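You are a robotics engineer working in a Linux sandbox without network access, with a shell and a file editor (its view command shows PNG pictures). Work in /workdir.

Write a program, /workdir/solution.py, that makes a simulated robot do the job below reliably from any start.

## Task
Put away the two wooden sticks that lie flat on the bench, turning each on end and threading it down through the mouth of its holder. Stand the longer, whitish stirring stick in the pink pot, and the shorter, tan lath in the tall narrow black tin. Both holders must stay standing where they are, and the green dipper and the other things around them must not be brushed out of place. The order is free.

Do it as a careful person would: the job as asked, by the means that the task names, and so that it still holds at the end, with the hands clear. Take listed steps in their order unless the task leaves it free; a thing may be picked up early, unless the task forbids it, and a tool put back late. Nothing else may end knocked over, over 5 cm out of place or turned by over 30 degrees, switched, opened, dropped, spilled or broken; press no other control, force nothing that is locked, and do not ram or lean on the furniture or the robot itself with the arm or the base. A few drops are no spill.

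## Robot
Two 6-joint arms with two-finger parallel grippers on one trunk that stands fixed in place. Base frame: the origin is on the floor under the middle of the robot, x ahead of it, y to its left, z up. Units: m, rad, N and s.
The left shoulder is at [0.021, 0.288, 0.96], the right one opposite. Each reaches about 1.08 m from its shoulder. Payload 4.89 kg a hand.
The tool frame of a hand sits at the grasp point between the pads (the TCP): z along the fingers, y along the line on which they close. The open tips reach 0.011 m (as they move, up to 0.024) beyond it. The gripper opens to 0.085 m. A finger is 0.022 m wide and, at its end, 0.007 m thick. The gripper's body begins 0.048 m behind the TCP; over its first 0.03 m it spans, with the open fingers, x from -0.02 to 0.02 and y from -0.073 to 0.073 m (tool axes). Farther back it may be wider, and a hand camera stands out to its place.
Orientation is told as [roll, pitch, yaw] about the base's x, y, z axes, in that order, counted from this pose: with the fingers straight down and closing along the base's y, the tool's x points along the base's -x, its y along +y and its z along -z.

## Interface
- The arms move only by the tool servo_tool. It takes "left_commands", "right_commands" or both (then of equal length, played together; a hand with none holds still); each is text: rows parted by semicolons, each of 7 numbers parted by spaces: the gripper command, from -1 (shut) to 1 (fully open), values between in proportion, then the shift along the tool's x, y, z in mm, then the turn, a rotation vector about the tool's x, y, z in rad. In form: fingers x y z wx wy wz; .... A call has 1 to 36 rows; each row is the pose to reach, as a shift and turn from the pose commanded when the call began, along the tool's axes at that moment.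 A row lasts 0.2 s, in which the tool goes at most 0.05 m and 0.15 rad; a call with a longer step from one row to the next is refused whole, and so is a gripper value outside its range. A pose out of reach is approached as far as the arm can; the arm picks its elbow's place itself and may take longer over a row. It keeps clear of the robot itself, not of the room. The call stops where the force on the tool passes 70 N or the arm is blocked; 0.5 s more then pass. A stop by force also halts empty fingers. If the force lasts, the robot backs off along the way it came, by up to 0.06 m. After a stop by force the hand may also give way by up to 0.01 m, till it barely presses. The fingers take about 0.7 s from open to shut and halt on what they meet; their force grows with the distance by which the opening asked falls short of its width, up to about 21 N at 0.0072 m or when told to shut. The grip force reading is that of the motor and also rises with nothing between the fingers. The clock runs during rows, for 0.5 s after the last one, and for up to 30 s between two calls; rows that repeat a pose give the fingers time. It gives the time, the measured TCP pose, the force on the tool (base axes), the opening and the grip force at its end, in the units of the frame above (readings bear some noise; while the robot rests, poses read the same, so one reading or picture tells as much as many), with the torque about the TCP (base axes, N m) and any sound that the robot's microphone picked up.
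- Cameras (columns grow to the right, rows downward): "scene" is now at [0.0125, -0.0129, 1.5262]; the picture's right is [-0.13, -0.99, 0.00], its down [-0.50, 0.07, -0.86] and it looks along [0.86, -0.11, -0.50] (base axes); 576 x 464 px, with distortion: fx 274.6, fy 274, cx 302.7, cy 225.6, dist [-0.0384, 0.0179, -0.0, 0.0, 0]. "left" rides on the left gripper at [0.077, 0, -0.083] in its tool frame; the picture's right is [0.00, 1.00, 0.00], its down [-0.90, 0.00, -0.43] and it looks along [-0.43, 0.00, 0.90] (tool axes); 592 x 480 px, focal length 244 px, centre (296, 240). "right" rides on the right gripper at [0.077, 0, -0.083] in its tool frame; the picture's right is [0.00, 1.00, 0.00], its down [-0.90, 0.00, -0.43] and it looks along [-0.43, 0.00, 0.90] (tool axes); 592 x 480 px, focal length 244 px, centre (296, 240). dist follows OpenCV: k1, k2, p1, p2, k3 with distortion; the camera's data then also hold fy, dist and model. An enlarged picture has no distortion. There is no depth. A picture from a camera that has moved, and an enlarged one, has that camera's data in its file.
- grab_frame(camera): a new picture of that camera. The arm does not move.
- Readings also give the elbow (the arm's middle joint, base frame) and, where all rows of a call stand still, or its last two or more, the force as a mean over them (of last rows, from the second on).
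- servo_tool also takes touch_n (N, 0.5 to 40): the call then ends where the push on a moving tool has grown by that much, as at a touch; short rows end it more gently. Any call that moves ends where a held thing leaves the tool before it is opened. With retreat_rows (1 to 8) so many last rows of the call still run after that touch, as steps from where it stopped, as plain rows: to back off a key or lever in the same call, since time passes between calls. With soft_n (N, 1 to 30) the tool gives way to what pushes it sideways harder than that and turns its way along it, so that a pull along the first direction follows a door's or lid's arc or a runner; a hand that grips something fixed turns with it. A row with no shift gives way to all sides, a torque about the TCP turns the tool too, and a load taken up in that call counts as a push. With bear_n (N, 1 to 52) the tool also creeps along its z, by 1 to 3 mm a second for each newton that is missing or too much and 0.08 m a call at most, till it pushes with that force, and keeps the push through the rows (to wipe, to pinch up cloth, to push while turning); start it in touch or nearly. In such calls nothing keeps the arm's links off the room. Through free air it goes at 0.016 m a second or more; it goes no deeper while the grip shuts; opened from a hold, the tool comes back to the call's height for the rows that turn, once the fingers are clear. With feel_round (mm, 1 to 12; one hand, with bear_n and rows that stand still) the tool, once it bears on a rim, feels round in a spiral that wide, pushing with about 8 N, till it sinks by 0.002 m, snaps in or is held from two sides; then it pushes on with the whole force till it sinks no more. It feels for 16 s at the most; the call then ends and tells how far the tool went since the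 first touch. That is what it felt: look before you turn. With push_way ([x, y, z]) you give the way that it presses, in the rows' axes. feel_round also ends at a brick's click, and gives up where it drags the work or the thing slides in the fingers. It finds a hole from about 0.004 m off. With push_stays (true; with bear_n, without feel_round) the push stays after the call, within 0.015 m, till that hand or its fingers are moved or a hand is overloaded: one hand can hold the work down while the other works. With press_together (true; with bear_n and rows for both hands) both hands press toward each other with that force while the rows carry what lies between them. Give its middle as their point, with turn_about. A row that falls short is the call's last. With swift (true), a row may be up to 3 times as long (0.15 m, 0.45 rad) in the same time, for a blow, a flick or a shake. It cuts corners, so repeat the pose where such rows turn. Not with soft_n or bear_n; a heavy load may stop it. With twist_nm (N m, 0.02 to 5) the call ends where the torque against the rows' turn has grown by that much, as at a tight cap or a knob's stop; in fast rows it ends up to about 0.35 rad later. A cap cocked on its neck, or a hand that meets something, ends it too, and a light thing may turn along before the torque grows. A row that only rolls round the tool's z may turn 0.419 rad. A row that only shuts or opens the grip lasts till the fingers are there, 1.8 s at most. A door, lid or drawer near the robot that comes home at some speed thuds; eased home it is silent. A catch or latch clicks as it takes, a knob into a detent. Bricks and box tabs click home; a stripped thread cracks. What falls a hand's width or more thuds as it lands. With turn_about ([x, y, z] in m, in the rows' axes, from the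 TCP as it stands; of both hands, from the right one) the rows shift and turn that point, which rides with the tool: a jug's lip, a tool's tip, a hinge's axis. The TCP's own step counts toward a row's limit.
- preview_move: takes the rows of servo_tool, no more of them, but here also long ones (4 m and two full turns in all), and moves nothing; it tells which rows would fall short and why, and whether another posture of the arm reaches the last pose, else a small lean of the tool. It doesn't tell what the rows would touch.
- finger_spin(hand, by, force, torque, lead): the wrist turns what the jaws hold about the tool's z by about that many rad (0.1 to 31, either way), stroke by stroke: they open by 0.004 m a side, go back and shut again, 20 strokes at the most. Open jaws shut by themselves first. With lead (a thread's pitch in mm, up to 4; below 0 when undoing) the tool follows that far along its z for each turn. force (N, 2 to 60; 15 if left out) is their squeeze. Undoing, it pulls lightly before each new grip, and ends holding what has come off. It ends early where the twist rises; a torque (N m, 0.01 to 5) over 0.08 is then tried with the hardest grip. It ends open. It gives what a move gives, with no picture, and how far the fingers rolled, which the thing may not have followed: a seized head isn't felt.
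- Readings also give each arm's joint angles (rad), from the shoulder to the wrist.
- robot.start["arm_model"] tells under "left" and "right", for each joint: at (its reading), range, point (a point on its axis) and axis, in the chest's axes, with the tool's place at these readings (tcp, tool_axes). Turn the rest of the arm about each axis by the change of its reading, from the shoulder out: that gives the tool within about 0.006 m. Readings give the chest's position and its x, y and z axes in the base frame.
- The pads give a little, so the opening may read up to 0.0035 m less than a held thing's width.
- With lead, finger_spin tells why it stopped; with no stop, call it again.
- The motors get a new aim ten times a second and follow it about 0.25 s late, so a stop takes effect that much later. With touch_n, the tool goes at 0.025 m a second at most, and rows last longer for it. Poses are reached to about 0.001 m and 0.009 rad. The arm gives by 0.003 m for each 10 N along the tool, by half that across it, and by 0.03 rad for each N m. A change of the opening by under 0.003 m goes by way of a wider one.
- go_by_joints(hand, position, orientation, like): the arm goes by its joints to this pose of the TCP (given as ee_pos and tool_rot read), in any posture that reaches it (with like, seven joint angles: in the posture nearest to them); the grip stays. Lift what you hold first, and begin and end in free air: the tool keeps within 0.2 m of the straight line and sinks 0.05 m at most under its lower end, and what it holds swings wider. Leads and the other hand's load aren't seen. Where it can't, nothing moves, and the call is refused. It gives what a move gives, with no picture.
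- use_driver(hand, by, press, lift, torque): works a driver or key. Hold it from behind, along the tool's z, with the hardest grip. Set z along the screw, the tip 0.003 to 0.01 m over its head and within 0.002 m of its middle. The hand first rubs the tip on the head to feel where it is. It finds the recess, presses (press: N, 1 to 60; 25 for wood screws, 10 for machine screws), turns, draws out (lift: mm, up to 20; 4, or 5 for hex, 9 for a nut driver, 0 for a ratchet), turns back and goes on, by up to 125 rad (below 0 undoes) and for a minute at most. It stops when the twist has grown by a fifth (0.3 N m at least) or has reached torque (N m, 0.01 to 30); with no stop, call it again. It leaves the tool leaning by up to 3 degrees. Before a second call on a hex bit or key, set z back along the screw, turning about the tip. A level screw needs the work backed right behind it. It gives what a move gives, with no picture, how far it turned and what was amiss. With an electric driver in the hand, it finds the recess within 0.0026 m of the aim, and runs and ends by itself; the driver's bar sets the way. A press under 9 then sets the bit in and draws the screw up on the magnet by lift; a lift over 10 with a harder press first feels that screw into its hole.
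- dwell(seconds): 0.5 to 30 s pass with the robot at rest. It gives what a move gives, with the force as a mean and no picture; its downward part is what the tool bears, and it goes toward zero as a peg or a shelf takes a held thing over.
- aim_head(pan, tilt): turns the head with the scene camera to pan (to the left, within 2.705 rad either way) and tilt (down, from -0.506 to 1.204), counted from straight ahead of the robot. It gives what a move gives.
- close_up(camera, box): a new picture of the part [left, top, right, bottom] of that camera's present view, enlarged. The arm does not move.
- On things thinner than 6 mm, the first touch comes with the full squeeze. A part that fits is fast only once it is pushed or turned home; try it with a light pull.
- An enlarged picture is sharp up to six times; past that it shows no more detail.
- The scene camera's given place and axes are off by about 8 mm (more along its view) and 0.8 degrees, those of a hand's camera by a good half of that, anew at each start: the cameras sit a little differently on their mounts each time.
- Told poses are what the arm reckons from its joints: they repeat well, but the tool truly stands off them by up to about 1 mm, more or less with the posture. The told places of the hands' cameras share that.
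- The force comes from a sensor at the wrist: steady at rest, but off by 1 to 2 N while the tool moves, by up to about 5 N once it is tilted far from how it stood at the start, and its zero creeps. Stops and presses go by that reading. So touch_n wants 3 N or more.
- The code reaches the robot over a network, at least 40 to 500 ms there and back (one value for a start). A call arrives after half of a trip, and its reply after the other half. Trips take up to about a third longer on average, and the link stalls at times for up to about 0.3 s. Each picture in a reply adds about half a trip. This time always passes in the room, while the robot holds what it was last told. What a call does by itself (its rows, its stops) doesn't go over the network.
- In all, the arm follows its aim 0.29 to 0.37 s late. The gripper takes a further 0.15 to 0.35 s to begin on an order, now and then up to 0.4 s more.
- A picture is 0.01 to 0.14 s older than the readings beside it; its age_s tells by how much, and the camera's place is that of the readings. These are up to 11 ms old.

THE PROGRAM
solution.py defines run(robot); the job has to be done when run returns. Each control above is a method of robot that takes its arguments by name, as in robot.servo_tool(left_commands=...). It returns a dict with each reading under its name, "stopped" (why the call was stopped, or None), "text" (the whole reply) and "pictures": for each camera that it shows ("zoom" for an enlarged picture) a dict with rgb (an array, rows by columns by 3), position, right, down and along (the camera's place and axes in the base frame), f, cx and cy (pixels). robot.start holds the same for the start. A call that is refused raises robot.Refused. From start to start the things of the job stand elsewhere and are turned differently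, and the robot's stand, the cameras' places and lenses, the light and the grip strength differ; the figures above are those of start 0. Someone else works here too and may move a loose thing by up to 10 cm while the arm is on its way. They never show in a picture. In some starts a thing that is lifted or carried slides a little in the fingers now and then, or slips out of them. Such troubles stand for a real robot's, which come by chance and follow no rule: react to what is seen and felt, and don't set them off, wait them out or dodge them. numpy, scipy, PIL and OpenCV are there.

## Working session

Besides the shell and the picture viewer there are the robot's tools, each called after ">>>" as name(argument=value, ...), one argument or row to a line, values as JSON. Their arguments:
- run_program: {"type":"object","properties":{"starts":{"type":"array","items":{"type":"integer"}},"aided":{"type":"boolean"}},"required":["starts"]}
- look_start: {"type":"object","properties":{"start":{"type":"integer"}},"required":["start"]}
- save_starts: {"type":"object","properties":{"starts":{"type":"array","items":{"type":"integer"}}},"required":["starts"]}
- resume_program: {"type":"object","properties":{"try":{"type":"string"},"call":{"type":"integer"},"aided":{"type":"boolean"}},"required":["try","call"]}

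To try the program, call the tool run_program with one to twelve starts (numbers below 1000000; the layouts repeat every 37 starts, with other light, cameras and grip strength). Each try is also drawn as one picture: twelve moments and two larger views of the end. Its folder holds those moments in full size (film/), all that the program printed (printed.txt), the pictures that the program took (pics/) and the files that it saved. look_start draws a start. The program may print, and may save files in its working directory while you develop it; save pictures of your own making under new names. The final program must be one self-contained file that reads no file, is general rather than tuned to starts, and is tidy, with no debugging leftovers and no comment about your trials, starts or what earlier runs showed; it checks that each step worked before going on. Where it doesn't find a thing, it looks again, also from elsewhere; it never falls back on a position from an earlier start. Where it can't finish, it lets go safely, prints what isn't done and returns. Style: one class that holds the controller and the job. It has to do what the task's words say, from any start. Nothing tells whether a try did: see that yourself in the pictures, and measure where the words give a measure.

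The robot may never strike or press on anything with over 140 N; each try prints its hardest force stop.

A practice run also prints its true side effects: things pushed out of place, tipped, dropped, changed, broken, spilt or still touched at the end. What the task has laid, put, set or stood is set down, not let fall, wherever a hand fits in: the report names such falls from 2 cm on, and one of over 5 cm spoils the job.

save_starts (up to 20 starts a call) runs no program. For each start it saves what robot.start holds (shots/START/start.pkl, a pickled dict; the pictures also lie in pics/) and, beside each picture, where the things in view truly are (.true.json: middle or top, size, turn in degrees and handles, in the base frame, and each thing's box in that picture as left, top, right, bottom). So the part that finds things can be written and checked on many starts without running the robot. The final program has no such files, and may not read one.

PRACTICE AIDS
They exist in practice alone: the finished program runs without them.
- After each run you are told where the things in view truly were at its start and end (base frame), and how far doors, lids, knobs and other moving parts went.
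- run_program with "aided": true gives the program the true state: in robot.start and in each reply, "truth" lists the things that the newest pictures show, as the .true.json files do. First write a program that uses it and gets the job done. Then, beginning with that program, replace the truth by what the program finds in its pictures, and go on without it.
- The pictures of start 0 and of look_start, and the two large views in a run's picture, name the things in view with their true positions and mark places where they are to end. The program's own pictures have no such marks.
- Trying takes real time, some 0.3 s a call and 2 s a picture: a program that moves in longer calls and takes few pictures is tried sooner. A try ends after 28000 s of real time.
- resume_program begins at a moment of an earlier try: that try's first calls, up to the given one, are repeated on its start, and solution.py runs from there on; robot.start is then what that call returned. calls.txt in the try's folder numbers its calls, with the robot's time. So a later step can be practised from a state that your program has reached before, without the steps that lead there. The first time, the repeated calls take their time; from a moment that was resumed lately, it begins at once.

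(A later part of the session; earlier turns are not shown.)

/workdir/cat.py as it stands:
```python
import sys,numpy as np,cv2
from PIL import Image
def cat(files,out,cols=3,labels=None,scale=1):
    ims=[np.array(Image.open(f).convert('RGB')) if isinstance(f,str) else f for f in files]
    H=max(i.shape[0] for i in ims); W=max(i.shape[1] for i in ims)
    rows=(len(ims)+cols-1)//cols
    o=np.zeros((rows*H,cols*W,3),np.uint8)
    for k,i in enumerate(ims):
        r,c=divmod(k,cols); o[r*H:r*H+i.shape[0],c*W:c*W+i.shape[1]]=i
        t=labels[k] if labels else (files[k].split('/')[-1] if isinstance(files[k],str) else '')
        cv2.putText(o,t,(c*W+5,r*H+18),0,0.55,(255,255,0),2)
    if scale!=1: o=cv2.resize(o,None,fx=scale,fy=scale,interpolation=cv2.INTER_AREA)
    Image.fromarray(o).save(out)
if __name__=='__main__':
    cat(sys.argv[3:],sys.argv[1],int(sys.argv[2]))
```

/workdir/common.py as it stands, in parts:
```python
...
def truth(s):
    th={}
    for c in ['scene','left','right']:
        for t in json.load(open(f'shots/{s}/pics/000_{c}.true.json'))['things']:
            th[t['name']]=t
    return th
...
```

View /workdir/view/a.png

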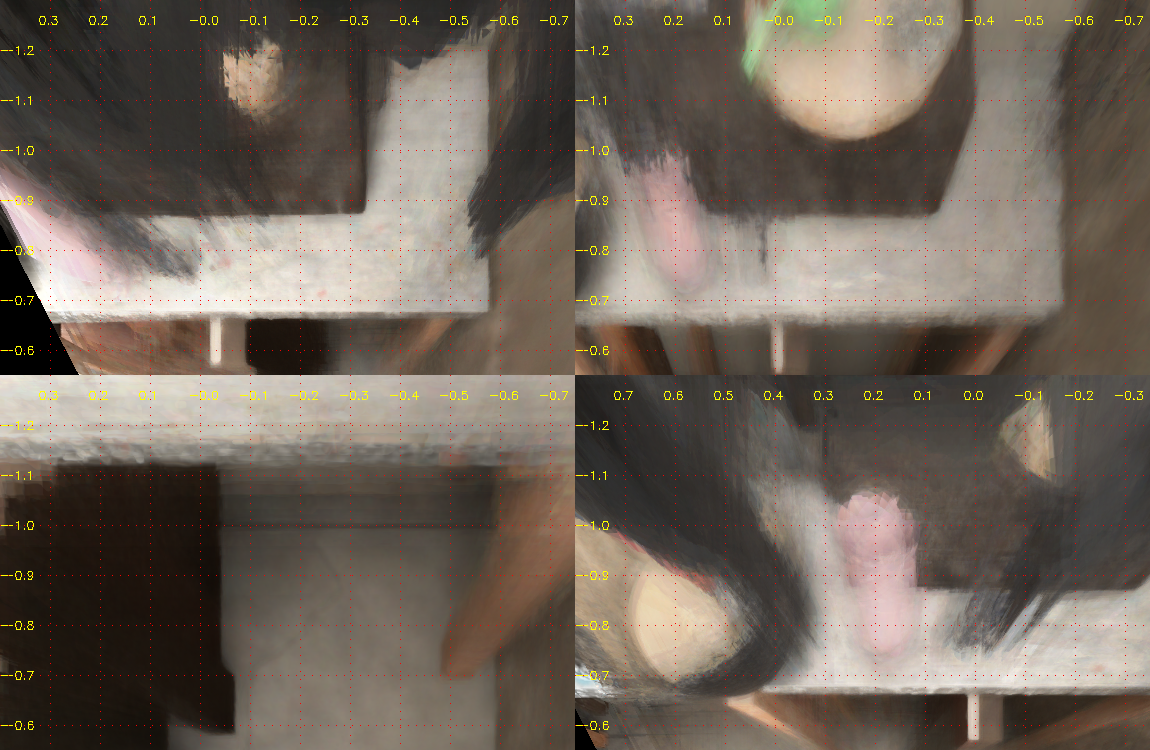

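```bash
cd /workdir; python3 - <<'E'
import pickle,numpy as np
from scipy.spatial.transform import Rotation as Ro
np.set_printoptions(precision=4,suppress=True,linewidth=200)
def zero(m,q):
    at=np.array(m['at']);ax=np.array(m['axis'],float);pt=np.array(m['point'],float)
    R=np.eye(3);t=np.zeros(3);A=[];P=[]
    for i in range(7):
        if i==2: continue
        a=ax[i]/np.linalg.norm(ax[i])
        A.append(R@a);P.append(R@pt[i]+t)
        r=Ro.from_rotvec(a*(q[i]-at[i])).as_matrix()
        t=R@(pt[i]-r@pt[i])+t;R=R@r
    return np.array(A),np.array(P),R@m['tcp']+t,R@np.array(m['tool_axes']).T
for s in (0,9,17):
    d=pickle.load(open(f'shots/{s}/start.pkl','rb'))
    for h in ('left','right'):
        A,P,t,R=zero(d['arm_model'][h],np.zeros(7))
        print(s,h);print(np.hstack([A,P]));print(t);print(R)
E
```

```text
0 left
[[ 0.      0.     -1.      0.06    0.42    0.    ]
 [ 0.0001  1.      0.      0.06    0.282   0.    ]
 [ 0.0001  1.      0.      0.0601  0.413   0.425 ]
 [-0.0001 -1.      0.      0.06    0.413   0.8169]
 [ 1.     -0.0001 -0.      0.06    0.286   0.8169]
 [ 0.0001  1.     -0.      0.1601  0.186   0.8169]]
[0.16   0.0439 0.8169]
[[-1.      0.     -0.0001]
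 [ 0.0001 -0.     -1.    ]
 [-0.     -1.      0.    ]]
0 right
[[ 0.      0.      1.      0.06   -0.42    0.    ]
 [ 0.0001  1.      0.      0.06   -0.282   0.    ]
 [ 0.0001  1.      0.      0.06   -0.413   0.425 ]
 [-0.0001 -1.     -0.      0.0599 -0.413   0.817 ]
 [-1.      0.0001 -0.      0.0599 -0.286   0.817 ]
 [ 0.0001  1.     -0.      0.1599 -0.1861  0.8171]]
[ 0.1599 -0.044   0.8171]
[[-1.      0.      0.0001]
 [ 0.0001  0.      1.    ]
 [ 0.      1.     -0.    ]]
9 left
[[ 0.      0.     -1.      0.06    0.42    0.    ]
 [ 0.      1.      0.      0.06    0.2821  0.    ]
 [ 0.      1.      0.      0.06    0.413   0.4251]
 [-0.     -1.     -0.      0.06    0.413   0.8171]
 [ 1.     -0.      0.      0.06    0.286   0.8171]
 [ 0.      1.      0.      0.16    0.1859  0.8171]]
[0.16   0.0439 0.8171]
[[-1.  0. -0.]
 [ 0.  0. -1.]
 [-0. -1. -0.]]
9 right
[[ 0.      0.      1.      0.06   -0.42    0.    ]
 [-0.0001  1.      0.      0.06   -0.282   0.    ]
 [-0.0001  1.     -0.      0.06   -0.413   0.425 ]
 [ 0.0001 -1.      0.      0.0599 -0.413   0.817 ]
 [-1.     -0.0001 -0.0001  0.0599 -0.286   0.817 ]
 [-0.0001  1.      0.0001  0.1599 -0.186   0.8169]]
[ 0.1598 -0.044   0.817 ]
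[[-1.     -0.0001 -0.0001]
 [-0.0001 -0.0001  1.    ]
 [-0.0001  1.      0.0001]]
17 left
[[ 0.      0.     -1.      0.06    0.42    0.    ]
 [ 0.0001  1.      0.      0.06    0.282   0.    ]
 [ 0.0001  1.     -0.      0.06    0.413   0.425 ]
 [-0.0001 -1.      0.      0.0599  0.413   0.817 ]
 [ 1.     -0.0001  0.0002  0.06    0.286   0.817 ]
 [ 0.      1.     -0.0001  0.16    0.186   0.817 ]]
[0.16   0.0439 0.817 ]
[[-1.      0.0003 -0.    ]
 [ 0.     -0.0001 -1.    ]
 [-0.0003 -1.      0.0001]]
17 right
[[ 0.      0.      1.      0.06   -0.42    0.    ]
 [-0.0001  1.      0.      0.06   -0.282   0.    ]
 [-0.0001  1.     -0.      0.06   -0.413   0.425 ]
 [ 0.0001 -1.     -0.      0.06   -0.413   0.817 ]
 [-1.     -0.0001 -0.      0.0599 -0.286   0.817 ]
 [-0.      1.     -0.      0.1599 -0.186   0.8169]]
[ 0.1599 -0.0439  0.8169]
[[-1.     -0.0001 -0.    ]
 [-0.      0.      1.    ]
 [-0.0001  1.     -0.    ]]
```

```bash
cd /workdir; cat > lib0.py <<'E'
import numpy as np, cv2, pickle, time
from scipy.spatial.transform import Rotation as Rot
UP=np.array([0,0,1.]); DOWN0=np.diag([-1.,1,-1])
def rv(v): return Rot.from_rotvec(v).as_matrix()
def unit(v): v=np.asarray(v,float); return v/np.linalg.norm(v)
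class X:
    def __init__(s,robot):
        s.r=robot; s.now=robot.start; s.grip={'left':1.,'right':1.}; s.log=[]
        s.truth={t['name']:t for t in robot.start.get('truth',[])}
    def take(s,r):
        if 'time_s' in r and 'left_ee_pos' in r: s.now=r
        for t in r.get('truth',[]): s.truth[t['name']]=t
        return r
    def pose(s,h):
        return np.array(s.now[h+'_ee_pos']), Rot.from_euler('xyz',s.now[h+'_tool_rot']).as_matrix()@DOWN0
    def go(s,h,p=None,R=None,step=0.04,g=None,hold=0,**kw):
        if g is not None: s.grip[h]=g
        p0,R0=s.pose(h); p=p0 if p is None else np.asarray(p,float); R=R0 if R is None else R
        d=R0.T@(p-p0); w=Rot.from_matrix(R0.T@R).as_rotvec()
        n=max(1,int(np.ceil(max(np.linalg.norm(d)/step,np.linalg.norm(w)/0.12))))
        m=min(n,36-hold)
        fr=[(i+1)/n for i in range(m)]; fr+=[fr[-1]]*hold
        rows=';'.join(f'{s.grip[h]:.3f} '+' '.join(f'{x:.2f}' for x in d*f*1000)+' '+' '.join(f'{x:.4f}' for x in w*f) for f in fr)
        r=s.take(s.r.servo_tool(**{h+'_commands':rows},**kw))
        if r['stopped']: print('STOP',r['stopped'])
        elif m<n: return s.go(h,p,R,step,hold=hold,**kw)
        return r
    def show(s,h,tag=''):
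        n=s.now; print(tag,n['time_s'],n[h+'_ee_pos'],n[h+'_tool_rot'],'F',n[h+'_force'],'w',n[h+'_gripper_width'],n[h+'_grasp_force'],n[h+'_joint angles'])
    def zoom(s,cam,box): return s.take(s.r.close_up(camera=cam,box=[int(b) for b in box]))['pictures']['zoom']
    def grab(s,cam): return s.take(s.r.grab_frame(camera=cam))['pictures'][cam]
    def zoom_at(s,cam,P,half):
        p=s.grab(cam); d=np.asarray(P)-p['position']; z=d@p['along']
        u=p['cx']+p['f']*(d@p['right'])/z; v=p['cy']+p['f']*(d@p['down'])/z; a=max(half*p['f']/z,45)
        return s.zoom(cam,[max(u-a*1.24,0),max(v-a,0),min(u+a*1.24,p['rgb'].shape[1]),min(v+a,p['rgb'].shape[0])])
def frame(z,y):
    z=unit(z); y=unit(y-z*(y@z)); return np.stack([np.cross(y,z),y,z],1)
E
cat > exp.py <<'E'
def run(robot):
    s=X(robot)
    s.take(robot.aim_head(pan=-0.2,tilt=0.6))
    s.go('left',[0.45,0.3,1.3])
    s.zoom('right',[150,270,260,360]); s.zoom('right',[340,270,450,360]); s.zoom('right',[140,240,452,480])
    s.zoom('left',[140,240,452,480])
    # side view of gripper
    s.go('right',[0.5,-0.1,1.2],rv([0,0,np.pi/2])@DOWN0); s.show('right')
    s.zoom_at('scene',[0.5,-0.1,1.28],0.14)
    s.go('right',[0.5,-0.1,1.2],rv([0,-np.pi/4,0])@rv([0,0,np.pi/2])@DOWN0); s.show('right')
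    s.go('right',[0.5,-0.05,1.2],rv([0,0.5,0])@rv([0,0,np.pi/2])@DOWN0); s.show('right')
    s.zoom_at('scene',[0.53,-0.05,1.27],0.13)
    s.go('right',[0.5,-0.05,1.2],rv([0,0.5,0])@DOWN0); s.show('right')
    s.zoom_at('scene',[0.53,-0.05,1.27],0.13)
    s.go('right',g=-0.4)
    s.zoom_at('scene',[0.53,-0.05,1.27],0.13)
    s.go('right',g=-1)
    s.zoom_at('scene',[0.53,-0.05,1.27],0.13)
    s.go('right',[0.6,-0.35,1.1],DOWN0)
    # touch the wall
    R=rv([-np.radians(55),0,0])@DOWN0
    s.go('right',[0.75,-0.5,1.0],R); s.show('right','pre')
    r=s.go('right',[0.75,-0.62,1.0],step=0.003,touch_n=4); s.show('right','wall'); print(r['text'])
    s.go('right',[0.75,-0.5,1.0],R)
    s.go('right',[0.75,-0.33,0.91],DOWN0); s.show('right','pre')
    r=s.go('right',[0.75,-0.33,0.85],step=0.002,touch_n=4); s.show('right','table'); print(r['text'])
    s.go('right',[0.75,-0.33,0.95],DOWN0); s.show('right','pre')
    r=s.go('right',[0.75,-0.33,0.85],step=0.005,touch_n=4); s.show('right','table'); 
    s.go('right',[0.75,-0.40,1.0],DOWN0); s.show('right','pre')
    for y in np.arange(-0.41,-0.47,-0.004):
        r=s.go('right',[0.75,y,1.0],DOWN0,step=0.002); s.show('right',f'{y:.3f}')
        if r['stopped'] or abs(s.now['right_ee_pos'][1]-y)>0.003: print(r['text']); break
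    s.zoom_at('scene',[0.65,-0.5,1.2],0.2)
    s.go('right',[0.7,-0.35,1.1],DOWN0)
E
cat lib0.py exp.py > solution.py
```

```text
(no output)
```

>>> run_program(
  starts=[0],
  aided=true,
)

```text
start 0: the program ran to its end; ended at 61 s after 40 calls; force stops 0; side effects: none; picture: runs/004_start0/film.png
truly, at the start (base frame, m): stirring stick middle [0.832, -0.256, 0.858], turned -86.0 degrees; wooden lath middle [0.805, -0.474, 0.858], turned -167.0 degrees; dark tin top [0.714, 0.031, 0.854], turned -118.0 degrees; green dipper middle [0.952, -0.028, 1.014], turned 122.0 degrees; tall tin middle [0.714, 0.031, 0.935], turned -118.0 degrees; pink pot middle [0.773, 0.151, 0.925], turned -4.0 degrees; ladle middle [0.731, 0.431, 0.973], turned 99.0 degrees; rusty corner iron middle [1.008, 0.005, 1.016], turned -78.0 degrees; grey rag middle [0.949, -0.214, 1.017], turned -120.0 degrees; grey bottle middle [1.024, 0.247, 1.008], turned -176.0 degrees; slurry basin middle [0.783, 0.497, 0.959], turned -90.0 degrees
truly, at the end (base frame, m): stirring stick middle [0.832, -0.256, 0.858], turned -86.0 degrees; wooden lath middle [0.805, -0.474, 0.858], turned -167.0 degrees; dark tin top [0.714, 0.031, 0.854], turned -118.0 degrees; green dipper middle [0.952, -0.028, 1.014], turned 122.0 degrees; grey rag middle [0.949, -0.214, 1.017], turned -120.0 degrees; round wooden lid middle [1.0, -0.12, 0.986], turned -90.0 degrees; tall tin middle [0.714, 0.031, 0.935], turned -118.0 degrees
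in row 21 (right hand): the force on the tool changed by as much as was asked; the commanded pose now lies on the row's line, as far along as the tool got
pre 44.5 [0.75, -0.3298, 0.9497] [0.0, 0.0, 0.002] F [0.2, -0.2, -0.2] w 0.0 14.7 [-0.065, 0.529, 0.0, 1.393, 1.922, 1.571, -0.065]
STOP stopped in row 18 (right hand): the force on the tool changed by as much as was asked; the commanded pose now lies on the row's line, as far along as the tool got
table 48.7 [0.7501, -0.3295, 0.873] [0.0, 0.002, 0.002] F [-1.0, -0.3, 1.4] w 0.0 15.0 [-0.063, 0.607, 0.0, 1.48, 2.086, 1.571, -0.065]
pre 50.3 [0.7494, -0.4013, 0.9991] [0.004, -0.004, 0.002] F [0.0, -0.6, 0.3] w 0.0 15.7 [-0.169, 0.478, 0.0, 1.34, 1.82, 1.567, -0.171]
-0.410 52.1 [0.7496, -0.4099, 1.0001] [0.002, -0.004, 0.002] F [-0.9, 0.1, 0.5] w 0.0 15.2 [-0.182, 0.478, 0.0, 1.339, 1.819, 1.569, -0.183]
-0.414 53.5 [0.7499, -0.4142, 1.0009] [0.003, 0.005, -0.007] F [-0.4, -0.6, -0.1] w 0.0 15.3 [-0.188, 0.483, 0.0, 1.326, 1.805, 1.569, -0.18]
-0.418 54.7 [0.75, -0.4176, 0.9993] [-0.007, -0.002, 0.001] F [-0.5, -0.1, 0.8] w 0.0 15.0 [-0.19, 0.482, 0.0, 1.337, 1.82, 1.578, -0.19]
-0.422 56.0 [0.7504, -0.4221, 1.0007] [0.002, -0.004, 0.002] F [0.2, -0.2, 0.4] w 0.0 15.5 [-0.199, 0.48, 0.0, 1.335, 1.817, 1.569, -0.201]
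-0.426 57.2 [0.7496, -0.424, 0.9995] [0.004, 0.005, 0.004] F [-0.3, -0.8, 0.6] w 0.0 15.5 [-0.202, 0.483, 0.0, 1.33, 1.806, 1.569, -0.206]
-0.430 58.8 [0.7512, -0.4251, 1.0003] [0.0, -0.002, 0.003] F [-0.1, -0.7, 0.4] w 0.0 14.6 [-0.206, 0.48, 0.0, 1.335, 1.819, 1.569, -0.208]
time_s: 58.8
left_ee_pos: [0.4511, 0.3021, 1.2992]
left_tool_rot: [-0.001, 0.002, 0.0]
left_force: [0.2, -0.3, 0.0]
left_wrist_torque: [0.03, 0.04, 0.0]
left_gripper_width: 0.0852
left_grasp_force: 0.1
left_joint angles: [-0.037, -0.168, 0.0, 1.309, 1.141, 1.571, -0.037]
left_elbow: [-0.0109, 0.4103, 1.379]
right_ee_pos: [0.7512, -0.4251, 1.0003]
right_tool_rot: [0.0, -0.002, 0.003]
right_force: [-0.1, -0.7, 0.4]
right_wrist_torque: [0.1, -0.02, 0.01]
right_gripper_width: 0.0
right_grasp_force: 14.6
right_joint angles: [-0.206, 0.48, 0.0, 1.335, 1.819, 1.569, -0.208]
right_elbow: [0.2539, -0.4531, 1.3372]
right joints allow a turn about the tool's z of: [3.142, -2.793]
the right forearm leant on something, up to 41 N
chest position: [0.0007, 0.0014, 0.9601]
chest axes: [[1.0, 0.0001, -0.0008], [-0.0001, 1.0, -0.0016], [0.0008, 0.0016, 1.0]]
head pan, tilt: [-0.199, 0.599]
hardest press of base, trunk or arm so far: 41 N
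```

```bash
cd /workdir; grep -v "^left_\|^chest\|^head" runs/004_start0/printed.txt | head -60; P=runs/004_start0/pics; python3 cat.py view/a.png 3 $(ls $P/*zoom.png | head -9)
```

```text
 8.3 [0.4994, -0.0996, 1.2] [0.0, 0.002, 1.569] F [-0.3, -0.1, 0.5] w 0.0852 0.0 [0.382, 0.094, 0.0, 1.326, 1.419, 1.573, -1.189]
 11.2 [0.5003, -0.1007, 1.1996] [-0.785, -0.003, 1.572] F [1.5, 0.9, 0.9] w 0.0852 0.1 [0.543, -0.155, 0.0, 1.916, 2.47, 1.941, -1.166]
 14.2 [0.4992, -0.05, 1.2007] [0.492, 0.002, 1.574] F [-0.1, -0.8, 1.3] w 0.0852 0.2 [0.387, 0.463, 0.0, 0.803, 0.803, 1.395, -1.229]
 18.4 [0.5011, -0.0498, 1.1995] [0.0, 0.508, -0.003] F [-0.6, -0.7, 0.6] w 0.0852 0.2 [0.384, 0.475, 0.0, 0.789, 0.787, 1.388, 0.342]
pre 28.5 [0.7504, -0.4987, 1.0019] [-0.96, -0.007, -0.002] F [0.1, 1.9, 0.0] w 0.0 14.7 [-0.021, 0.592, 0.0, 1.445, 2.07, 2.531, -0.035]
STOP stopped in row 25 (right hand): the force on the tool changed by as much as was asked; the commanded pose now lies on the row's line, as far along as the tool got
wall 34.3 [0.7508, -0.5668, 0.9998] [-0.962, -0.007, 0.0] F [0.9, 1.8, -0.9] w 0.0 14.7 [-0.12, 0.595, 0.0, 1.487, 2.257, 2.522, -0.206]
time_s: 34.3
right_ee_pos: [0.7508, -0.5668, 0.9998]
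right_tool_rot: [-0.962, -0.007, 0.0]
right_force: [0.9, 1.8, -0.9]
right_wrist_torque: [-0.23, 0.1, -0.06]
right_gripper_width: 0.0
right_grasp_force: 14.7
right_joint angles: [-0.12, 0.595, 0.0, 1.487, 2.257, 2.522, -0.206]
right_elbow: [0.2969, -0.4419, 1.312]
right joints allow a turn about the tool's z of: [3.142, -2.793]
stopped in row 25 (right hand): the force on the tool changed by as much as was asked; the commanded pose now lies on the row's line, as far along as the tool got
pre 38.4 [0.7492, -0.33, 0.911] [0.0, 0.002, 0.002] F [-0.1, -0.3, 0.6] w 0.0 14.8 [-0.065, 0.564, 0.0, 1.443, 2.007, 1.571, -0.066]
STOP stopped in row 21 (right hand): the force on the tool changed by as much as was asked; the commanded pose now lies on the row's line, as far along as the tool got
table 43.3 [0.7497, -0.3298, 0.8732] [0.0, 0.002, 0.002] F [-0.5, -0.4, 0.9] w 0.0 15.2 [-0.065, 0.606, 0.0, 1.484, 2.087, 1.571, -0.065]
time_s: 43.3
right_ee_pos: [0.7497, -0.3298, 0.8732]
right_tool_rot: [0.0, 0.002, 0.002]
right_force: [-0.5, -0.4, 0.9]
right_wrist_torque: [0.08, -0.02, 0.0]
right_gripper_width: 0.0
right_grasp_force: 15.2
right_joint angles: [-0.065, 0.606, 0.0, 1.484, 2.087, 1.571, -0.065]
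right_elbow: [0.302, -0.4279, 1.309]
right joints allow a turn about the tool's z of: [3.142, -2.967]
stopped in row 21 (right hand): the force on the tool changed by as much as was asked; the commanded pose now lies on the row's line, as far along as the tool got
pre 44.5 [0.75, -0.3298, 0.9497] [0.0, 0.0, 0.002] F [0.2, -0.2, -0.2] w 0.0 14.7 [-0.065, 0.529, 0.0, 1.393, 1.922, 1.571, -0.065]
STOP stopped in row 18 (right hand): the force on the tool changed by as much as was asked; the commanded pose now lies on the row's line, as far along as the tool got
table 48.7 [0.7501, -0.3295, 0.873] [0.0, 0.002, 0.002] F [-1.0, -0.3, 1.4] w 0.0 15.0 [-0.063, 0.607, 0.0, 1.48, 2.086, 1.571, -0.065]
pre 50.3 [0.7494, -0.4013, 0.9991] [0.004, -0.004, 0.002] F [0.0, -0.6, 0.3] w 0.0 15.7 [-0.169, 0.478, 0.0, 1.34, 1.82, 1.567, -0.171]
-0.410 52.1 [0.7496, -0.4099, 1.0001] [0.002, -0.004, 0.002] F [-0.9, 0.1, 0.5] w 0.0 15.2 [-0.182, 0.478, 0.0, 1.339, 1.819, 1.569, -0.183]
-0.414 53.5 [0.7499, -0.4142, 1.0009] [0.003, 0.005, -0.007] F [-0.4, -0.6, -0.1] w 0.0 15.3 [-0.188, 0.483, 0.0, 1.326, 1.805, 1.569, -0.18]
-0.418 54.7 [0.75, -0.4176, 0.9993] [-0.007, -0.002, 0.001] F [-0.5, -0.1, 0.8] w 0.0 15.0 [-0.19, 0.482, 0.0, 1.337, 1.82, 1.578, -0.19]
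-0.422 56.0 [0.7504, -0.4221, 1.0007] [0.002, -0.004, 0.002] F [0.2, -0.2, 0.4] w 0.0 15.5 [-0.199, 0.48, 0.0, 1.335, 1.817, 1.569, -0.201]
-0.426 57.2 [0.7496, -0.424, 0.9995] [0.004, 0.005, 0.004] F [-0.3, -0.8, 0.6] w 0.0 15.5 [-0.202, 0.483, 0.0, 1.33, 1.806, 1.569, -0.206]
-0.430 58.8 [0.7512, -0.4251, 1.0003] [0.0, -0.002, 0.003] F [-0.1, -0.7, 0.4] w 0.0 14.6 [-0.206, 0.48, 0.0, 1.335, 1.819, 1.569, -0.208]
time_s: 58.8
right_ee_pos: [0.7512, -0.4251, 1.0003]
right_tool_rot: [0.0, -0.002, 0.003]
right_force: [-0.1, -0.7, 0.4]
right_wrist_torque: [0.1, -0.02, 0.01]
right_gripper_width: 0.0
right_grasp_force: 14.6
right_joint angles: [-0.206, 0.48, 0.0, 1.335, 1.819, 1.569, -0.208]
right_elbow: [0.2539, -0.4531, 1.3372]
right joints allow a turn about the tool's z of: [3.142, -2.793]
the right forearm leant on something, up to 41 N
hardest press of base, trunk or arm so far: 41 N
```

View /workdir/view/a.png

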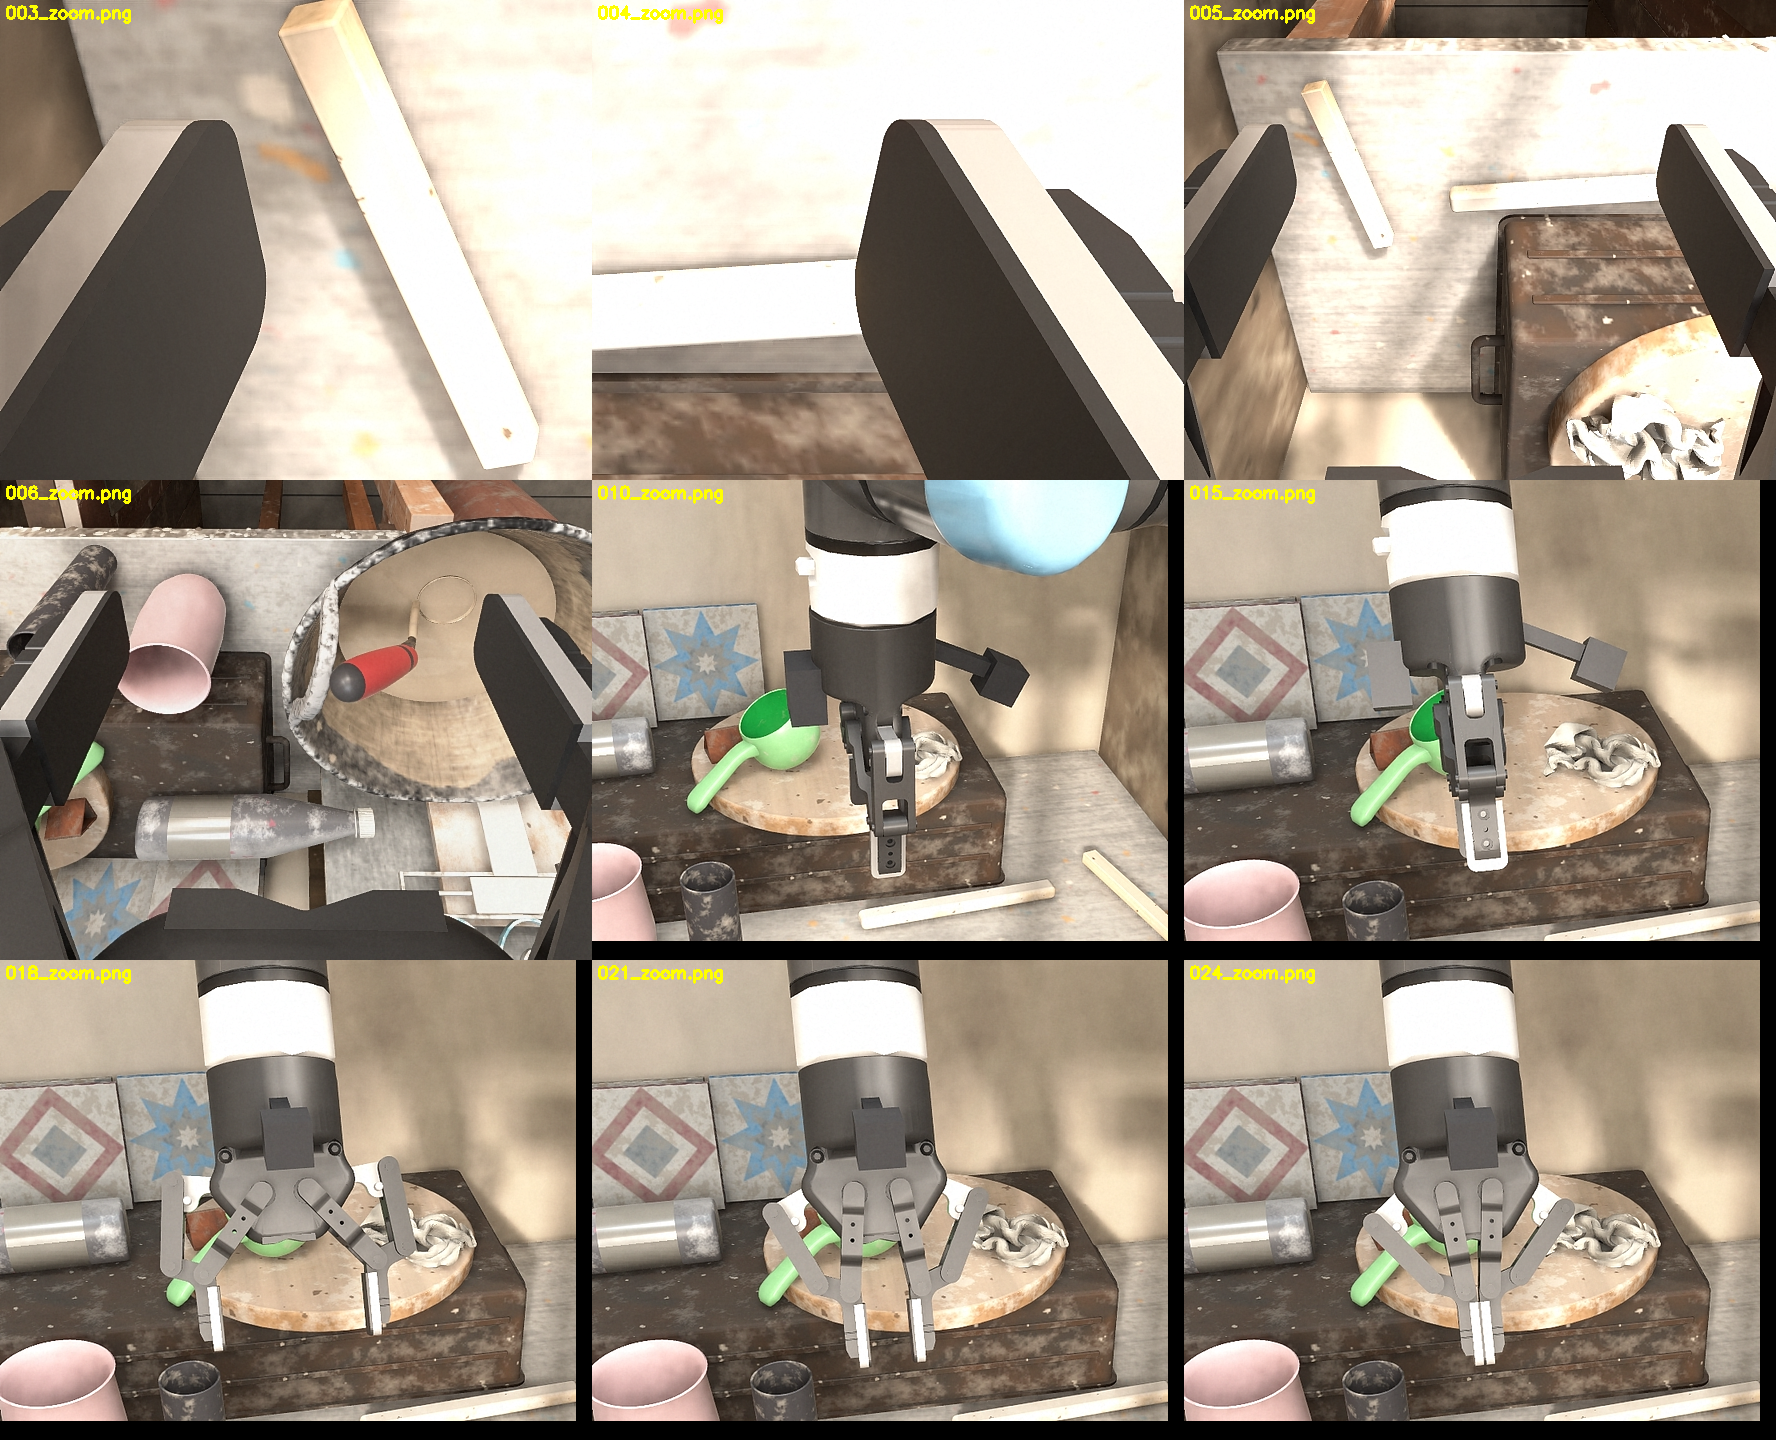

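```bash
cd /workdir; cat > exp.py <<'E'
def run(robot):
    s=X(robot)
    s.go('left',[0.45,0.3,1.3])
    s.take(robot.aim_head(pan=-0.3,tilt=0.6))
    def lath():
        s.grab('scene'); t=s.truth['wooden lath']; print('   lath',t['centre'],t['yaw'],t['tilt'],t['size'],t['foot_top_z'])
        a=np.radians(t['yaw']); d=np.array([np.cos(a),np.sin(a),0]); d*=np.sign(d[0]); n=np.cross(d,UP)
        return np.array(t['centre']),d,n
    c,d,n=lath()
    s.go('right',[0.6,-0.38,1.05],g=-1)
    # 1: press-drag on the top
    rho=np.radians(30); z=-UP*np.cos(rho)+n*np.sin(rho); R=frame(z,-n)
    tip=c+n*0.004; tip[2]=0.866
    low=z*0.023+R[:,1]*0.006
    s.go('right',tip-low+UP*0.04,R); s.show('right','pre')
    s.go('right',tip-low-UP*0.02,R,step=0.004,touch_n=4); s.show('right','touch')
    p,_=s.pose('right'); print('low',p+low); lath()
    s.go('right',p-n*0.02-UP*0.001,R,step=0.004); s.show('right','drag'); c,d,n=lath()
    s.zoom_at('scene',c,0.12)
    p,_=s.pose('right'); s.go('right',p+UP*0.04)
    # 2: rolled grasp at the near end
    rho=np.radians(15); z=-UP*np.cos(rho)+n*np.sin(rho); R=frame(z,-n)
    w=0.04; g=w/0.0852*2-1
    tipc=c-d*0.083; tipc[2]=0.85+0.0015+(w/2+0.0075)*np.sin(rho); tipc+=n*(tipc[2]-0.858)*-np.tan(rho)
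    p=tipc-z*0.022
    s.go('right',p+UP*0.04,R,g=g); s.zoom('right',[140,200,452,440])
    s.go('right',p,R,step=0.005,touch_n=4); s.show('right','down')
    s.go('right',g=-1); s.show('right','shut'); lath(); s.zoom('right',[140,200,452,440])
    s.go('right',p+UP*0.03,R); s.show('right','lift'); lath();s.zoom('right',[140,200,452,440])
    s.go('right',p+UP*0.03-n*0.04,R); s.show('right','lift'); lath()
    s.zoom_at('scene',p,0.12)
    s.go('right',p+UP*0.03,R); s.go('right',p+UP*0.001,R,step=0.005,touch_n=4); s.go('right',g=g);s.go('right',p+UP*0.05,R)
    c,d,n=lath()
    # 3: hook
    s.go('right',g=-1)
    rho=np.radians(30); z=-UP*np.cos(rho)+n*np.sin(rho); R=frame(z,-n)
    low=z*0.023+R[:,1]*0.006
    tip=c+n*0.022; tip[2]=0.855
    s.go('right',tip-low+UP*0.04,R); s.show('right','pre')
    s.go('right',tip-low,R,step=0.005,touch_n=4); s.show('right','down'); lath()
    s.go('right',tip-low-n*0.08,R,step=0.005,touch_n=6); s.show('right','drag'); c,d,n=lath()
    s.zoom_at('scene',c,0.12)
    p,_=s.pose('right'); s.go('right',p+UP*0.08); lath()
E
cat lib0.py exp.py > solution.py
```

```text
(no output)
```

>>> run_program(
  starts=[14],
  aided=true,
)

```text
start 14: the program ran to its end; ended at 44 s after 40 calls; force stops 0; side effects: none; picture: runs/005_start14/film.png
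truly, at the start (base frame, m): stirring stick middle [0.763, -0.204, 0.858], turned 105.0 degrees; wooden lath middle [0.766, -0.554, 0.858], turned 177.0 degrees; dark tin top [0.774, -0.026, 0.854], turned -166.0 degrees; green dipper middle [0.952, -0.078, 1.014], turned 122.0 degrees; pink pot middle [0.75, 0.107, 0.925], turned 49.0 degrees; tall tin middle [0.774, -0.026, 0.935], turned -166.0 degrees; ladle middle [0.731, 0.382, 0.973], turned 99.0 degrees; slurry basin middle [0.783, 0.447, 0.959], turned -90.0 degrees
truly, at the end (base frame, m): stirring stick middle [0.763, -0.204, 0.858], turned 105.0 degrees; wooden lath middle [0.843, -0.6, 0.858], turned 177.0 degrees; dark tin top [0.774, -0.026, 0.854], turned -166.0 degrees; green dipper middle [0.952, -0.078, 1.014], turned 122.0 degrees; grey rag middle [0.949, -0.263, 1.017], turned -120.0 degrees; round wooden lid middle [1.0, -0.17, 0.986], turned -90.0 degrees
.858] 177.0 0 [0.2, 0.02, 0.016] [0.85, 0.866]
STOP stopped in row 3 (right hand): the arm was blocked (forearm on something outside); the commanded pose is now the measured one
STOP stopped in row 4 (right hand): the arm was blocked (forearm on something outside); the commanded pose is now the measured one
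down 19.8 [0.766, -0.5522, 0.9131] [-0.333, -0.009, -0.033] F [0.0, 0.5, 0.3] w 0.0399 0.0 [-0.265, 0.614, 0.0, 1.415, 2.117, 1.894, -0.244]
shut 21.3 [0.766, -0.5518, 0.9132] [-0.333, -0.007, -0.032] F [-0.2, 0.0, 0.7] w 0.0 22.1 [-0.265, 0.614, 0.0, 1.415, 2.117, 1.892, -0.246]
   lath [0.843, -0.6, 0.858] 177.0 0 [0.2, 0.02, 0.016] [0.85, 0.866]
STOP stopped in row 1 (right hand): the arm was blocked (forearm on something outside); the commanded pose is now the measured one
lift 22.8 [0.7654, -0.5574, 0.9128] [-0.314, -0.009, -0.028] F [0.0, 0.3, 0.1] w 0.0 22.1 [-0.279, 0.613, 0.0, 1.417, 2.117, 1.873, -0.262]
   lath [0.843, -0.6, 0.858] 177.0 0 [0.2, 0.02, 0.016] [0.85, 0.866]
lift 24.3 [0.7623, -0.5471, 0.9072] [-0.269, 0.002, -0.049] F [-0.1, 0.2, 0.1] w 0.0 21.8 [-0.279, 0.613, 0.0, 1.417, 2.091, 1.833, -0.239]
   lath [0.843, -0.6, 0.858] 177.0 0 [0.2, 0.02, 0.016] [0.85, 0.866]
STOP stopped in row 2 (right hand): the arm was blocked (forearm on something outside); the commanded pose is now the measured one
STOP stopped in row 5 (right hand): the arm was blocked (forearm on something outside); the commanded pose is now the measured one
STOP stopped in row 2 (right hand): the arm was blocked (forearm on something outside); the commanded pose is now the measured one
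   lath [0.843, -0.6, 0.858] 177.0 0 [0.2, 0.02, 0.016] [0.85, 0.866]
STOP stopped in row 3 (right hand): the arm was blocked; the commanded pose is now the measured one
pre 35.1 [0.8025, -0.5589, 0.9136] [-0.384, 0.005, -0.035] F [-0.4, 0.6, 0.3] w 0.0 21.5 [-0.244, 0.707, 0.0, 1.265, 2.051, 1.946, -0.225]
STOP stopped in row 12 (right hand): the arm was blocked; the commanded pose is now the measured one
down 38.1 [0.8289, -0.5885, 0.8958] [-0.47, -0.005, -0.038] F [-0.3, 0.8, 0.5] w 0.0 21.8 [-0.25, 0.798, 0.0, 1.183, 2.093, 2.028, -0.236]
   lath [0.843, -0.6, 0.858] 177.0 0 [0.2, 0.02, 0.016] [0.85, 0.866]
drag 41.5 [0.8462, -0.5379, 0.8768] [-0.522, 0.0, -0.054] F [-0.2, 0.4, 0.8] w 0.0 21.9 [-0.168, 0.86, 0.0, 1.122, 2.046, 2.089, -0.129]
   lath [0.843, -0.6, 0.858] 177.0 0 [0.2, 0.02, 0.016] [0.85, 0.866]
   lath [0.843, -0.6, 0.858] 177.0 0 [0.2, 0.02, 0.016] [0.85, 0.866]
```

```bash
cd /workdir; head -20 runs/005_start14/printed.txt
```

```text
   lath [0.766, -0.554, 0.858] 177.0 0 [0.2, 0.02, 0.016] [0.85, 0.866]
pre 7.7 [0.7654, -0.5522, 0.9295] [-0.524, 0.009, -0.054] F [-0.7, 1.5, 0.8] w 0.0 22.0 [-0.204, 0.628, 0.0, 1.4, 2.105, 2.089, -0.175]
STOP stopped in row 16 (right hand): the force on the tool changed by as much as was asked; the commanded pose now lies on the row's line, as far along as the tool got
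touch 11.8 [0.767, -0.5518, 0.8731] [-0.527, -0.002, -0.052] F [-0.3, 0.8, 1.6] w 0.0 22.1 [-0.202, 0.695, 0.0, 1.452, 2.234, 2.091, -0.173]
low [ 0.76667008 -0.55809521  0.85018142]
   lath [0.843, -0.6, 0.858] 177.0 0 [0.2, 0.02, 0.016] [0.85, 0.866]
drag 14.0 [0.7679, -0.5319, 0.8735] [-0.522, -0.005, -0.053] F [-0.4, -1.6, 3.6] w 0.0 21.4 [-0.176, 0.691, 0.0, 1.45, 2.22, 2.087, -0.143]
   lath [0.843, -0.6, 0.858] 177.0 0 [0.2, 0.02, 0.016] [0.85, 0.866]
STOP stopped in row 3 (right hand): the arm was blocked (forearm on something outside); the commanded pose is now the measured one
STOP stopped in row 4 (right hand): the arm was blocked (forearm on something outside); the commanded pose is now the measured one
down 19.8 [0.766, -0.5522, 0.9131] [-0.333, -0.009, -0.033] F [0.0, 0.5, 0.3] w 0.0399 0.0 [-0.265, 0.614, 0.0, 1.415, 2.117, 1.894, -0.244]
shut 21.3 [0.766, -0.5518, 0.9132] [-0.333, -0.007, -0.032] F [-0.2, 0.0, 0.7] w 0.0 22.1 [-0.265, 0.614, 0.0, 1.415, 2.117, 1.892, -0.246]
   lath [0.843, -0.6, 0.858] 177.0 0 [0.2, 0.02, 0.016] [0.85, 0.866]
STOP stopped in row 1 (right hand): the arm was blocked (forearm on something outside); the commanded pose is now the measured one
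lift 22.8 [0.7654, -0.5574, 0.9128] [-0.314, -0.009, -0.028] F [0.0, 0.3, 0.1] w 0.0 22.1 [-0.279, 0.613, 0.0, 1.417, 2.117, 1.873, -0.262]
   lath [0.843, -0.6, 0.858] 177.0 0 [0.2, 0.02, 0.016] [0.85, 0.866]
lift 24.3 [0.7623, -0.5471, 0.9072] [-0.269, 0.002, -0.049] F [-0.1, 0.2, 0.1] w 0.0 21.8 [-0.279, 0.613, 0.0, 1.417, 2.091, 1.833, -0.239]
   lath [0.843, -0.6, 0.858] 177.0 0 [0.2, 0.02, 0.016] [0.85, 0.866]
STOP stopped in row 2 (right hand): the arm was blocked (forearm on something outside); the commanded pose is now the measured one
STOP stopped in row 5 (right hand): the arm was blocked (forearm on something outside); the commanded pose is now the measured one
```

View /workdir/runs/005_start14/film.png

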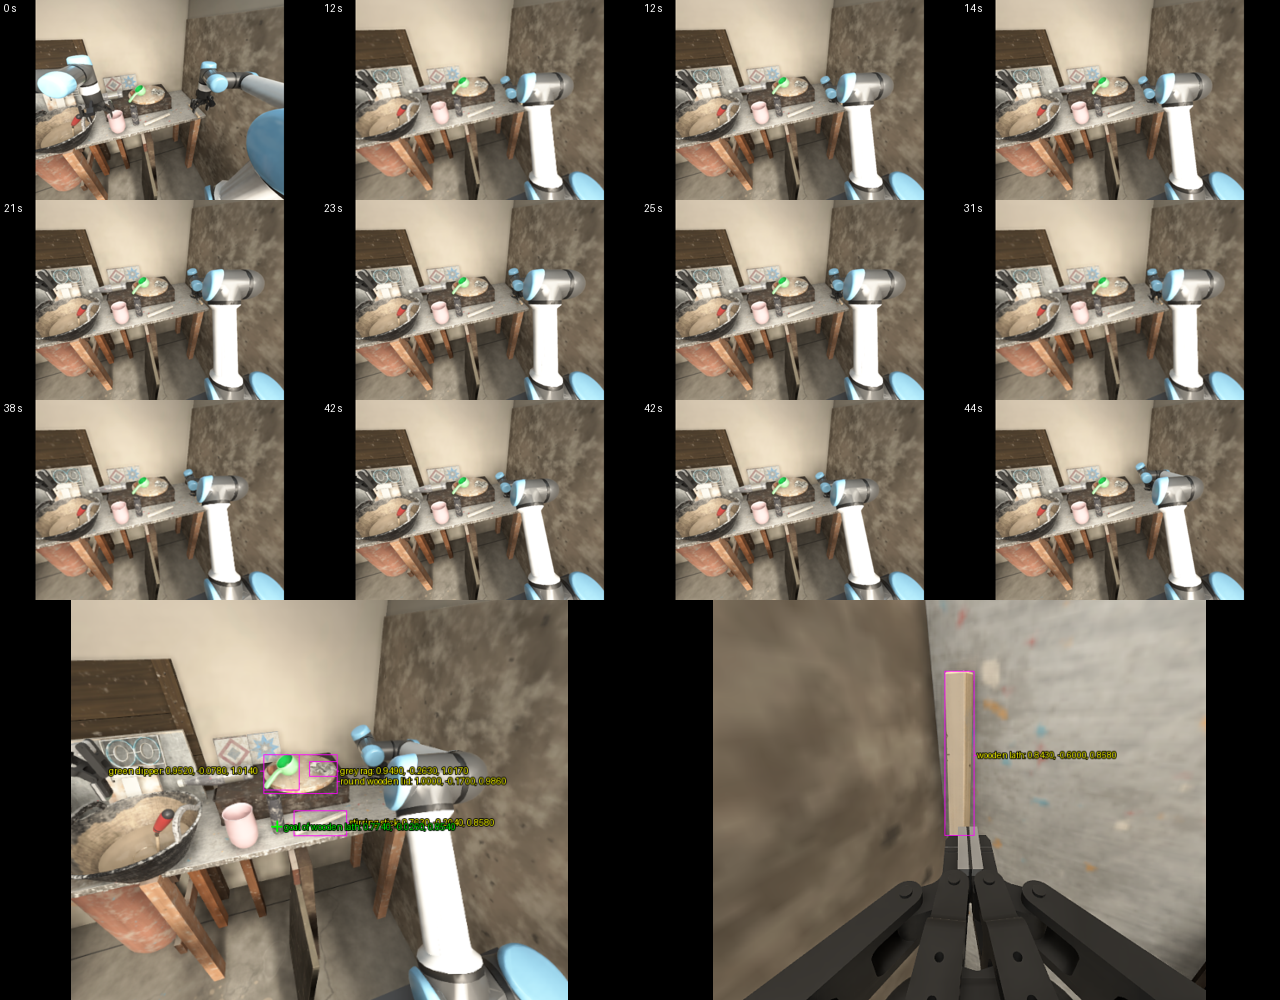

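```bash
cd /workdir; python3 - <<'E'
s=open('exp.py').read()
s=s.replace("s.go('right',tip-low+UP*0.04,R); s.show('right','pre')\n    s.go('right',tip-low-UP*0.02","s.go('right',tip-low+UP*0.04,R); s.show('right','pre')\n    c2,_,_=lath()\n    if np.linalg.norm(c2-c)>0.01: return\n    s.go('right',tip-low-UP*0.02")
open('exp.py','w').write(s)
E
cat lib0.py exp.py > solution.py
```

```text
(no output)
```

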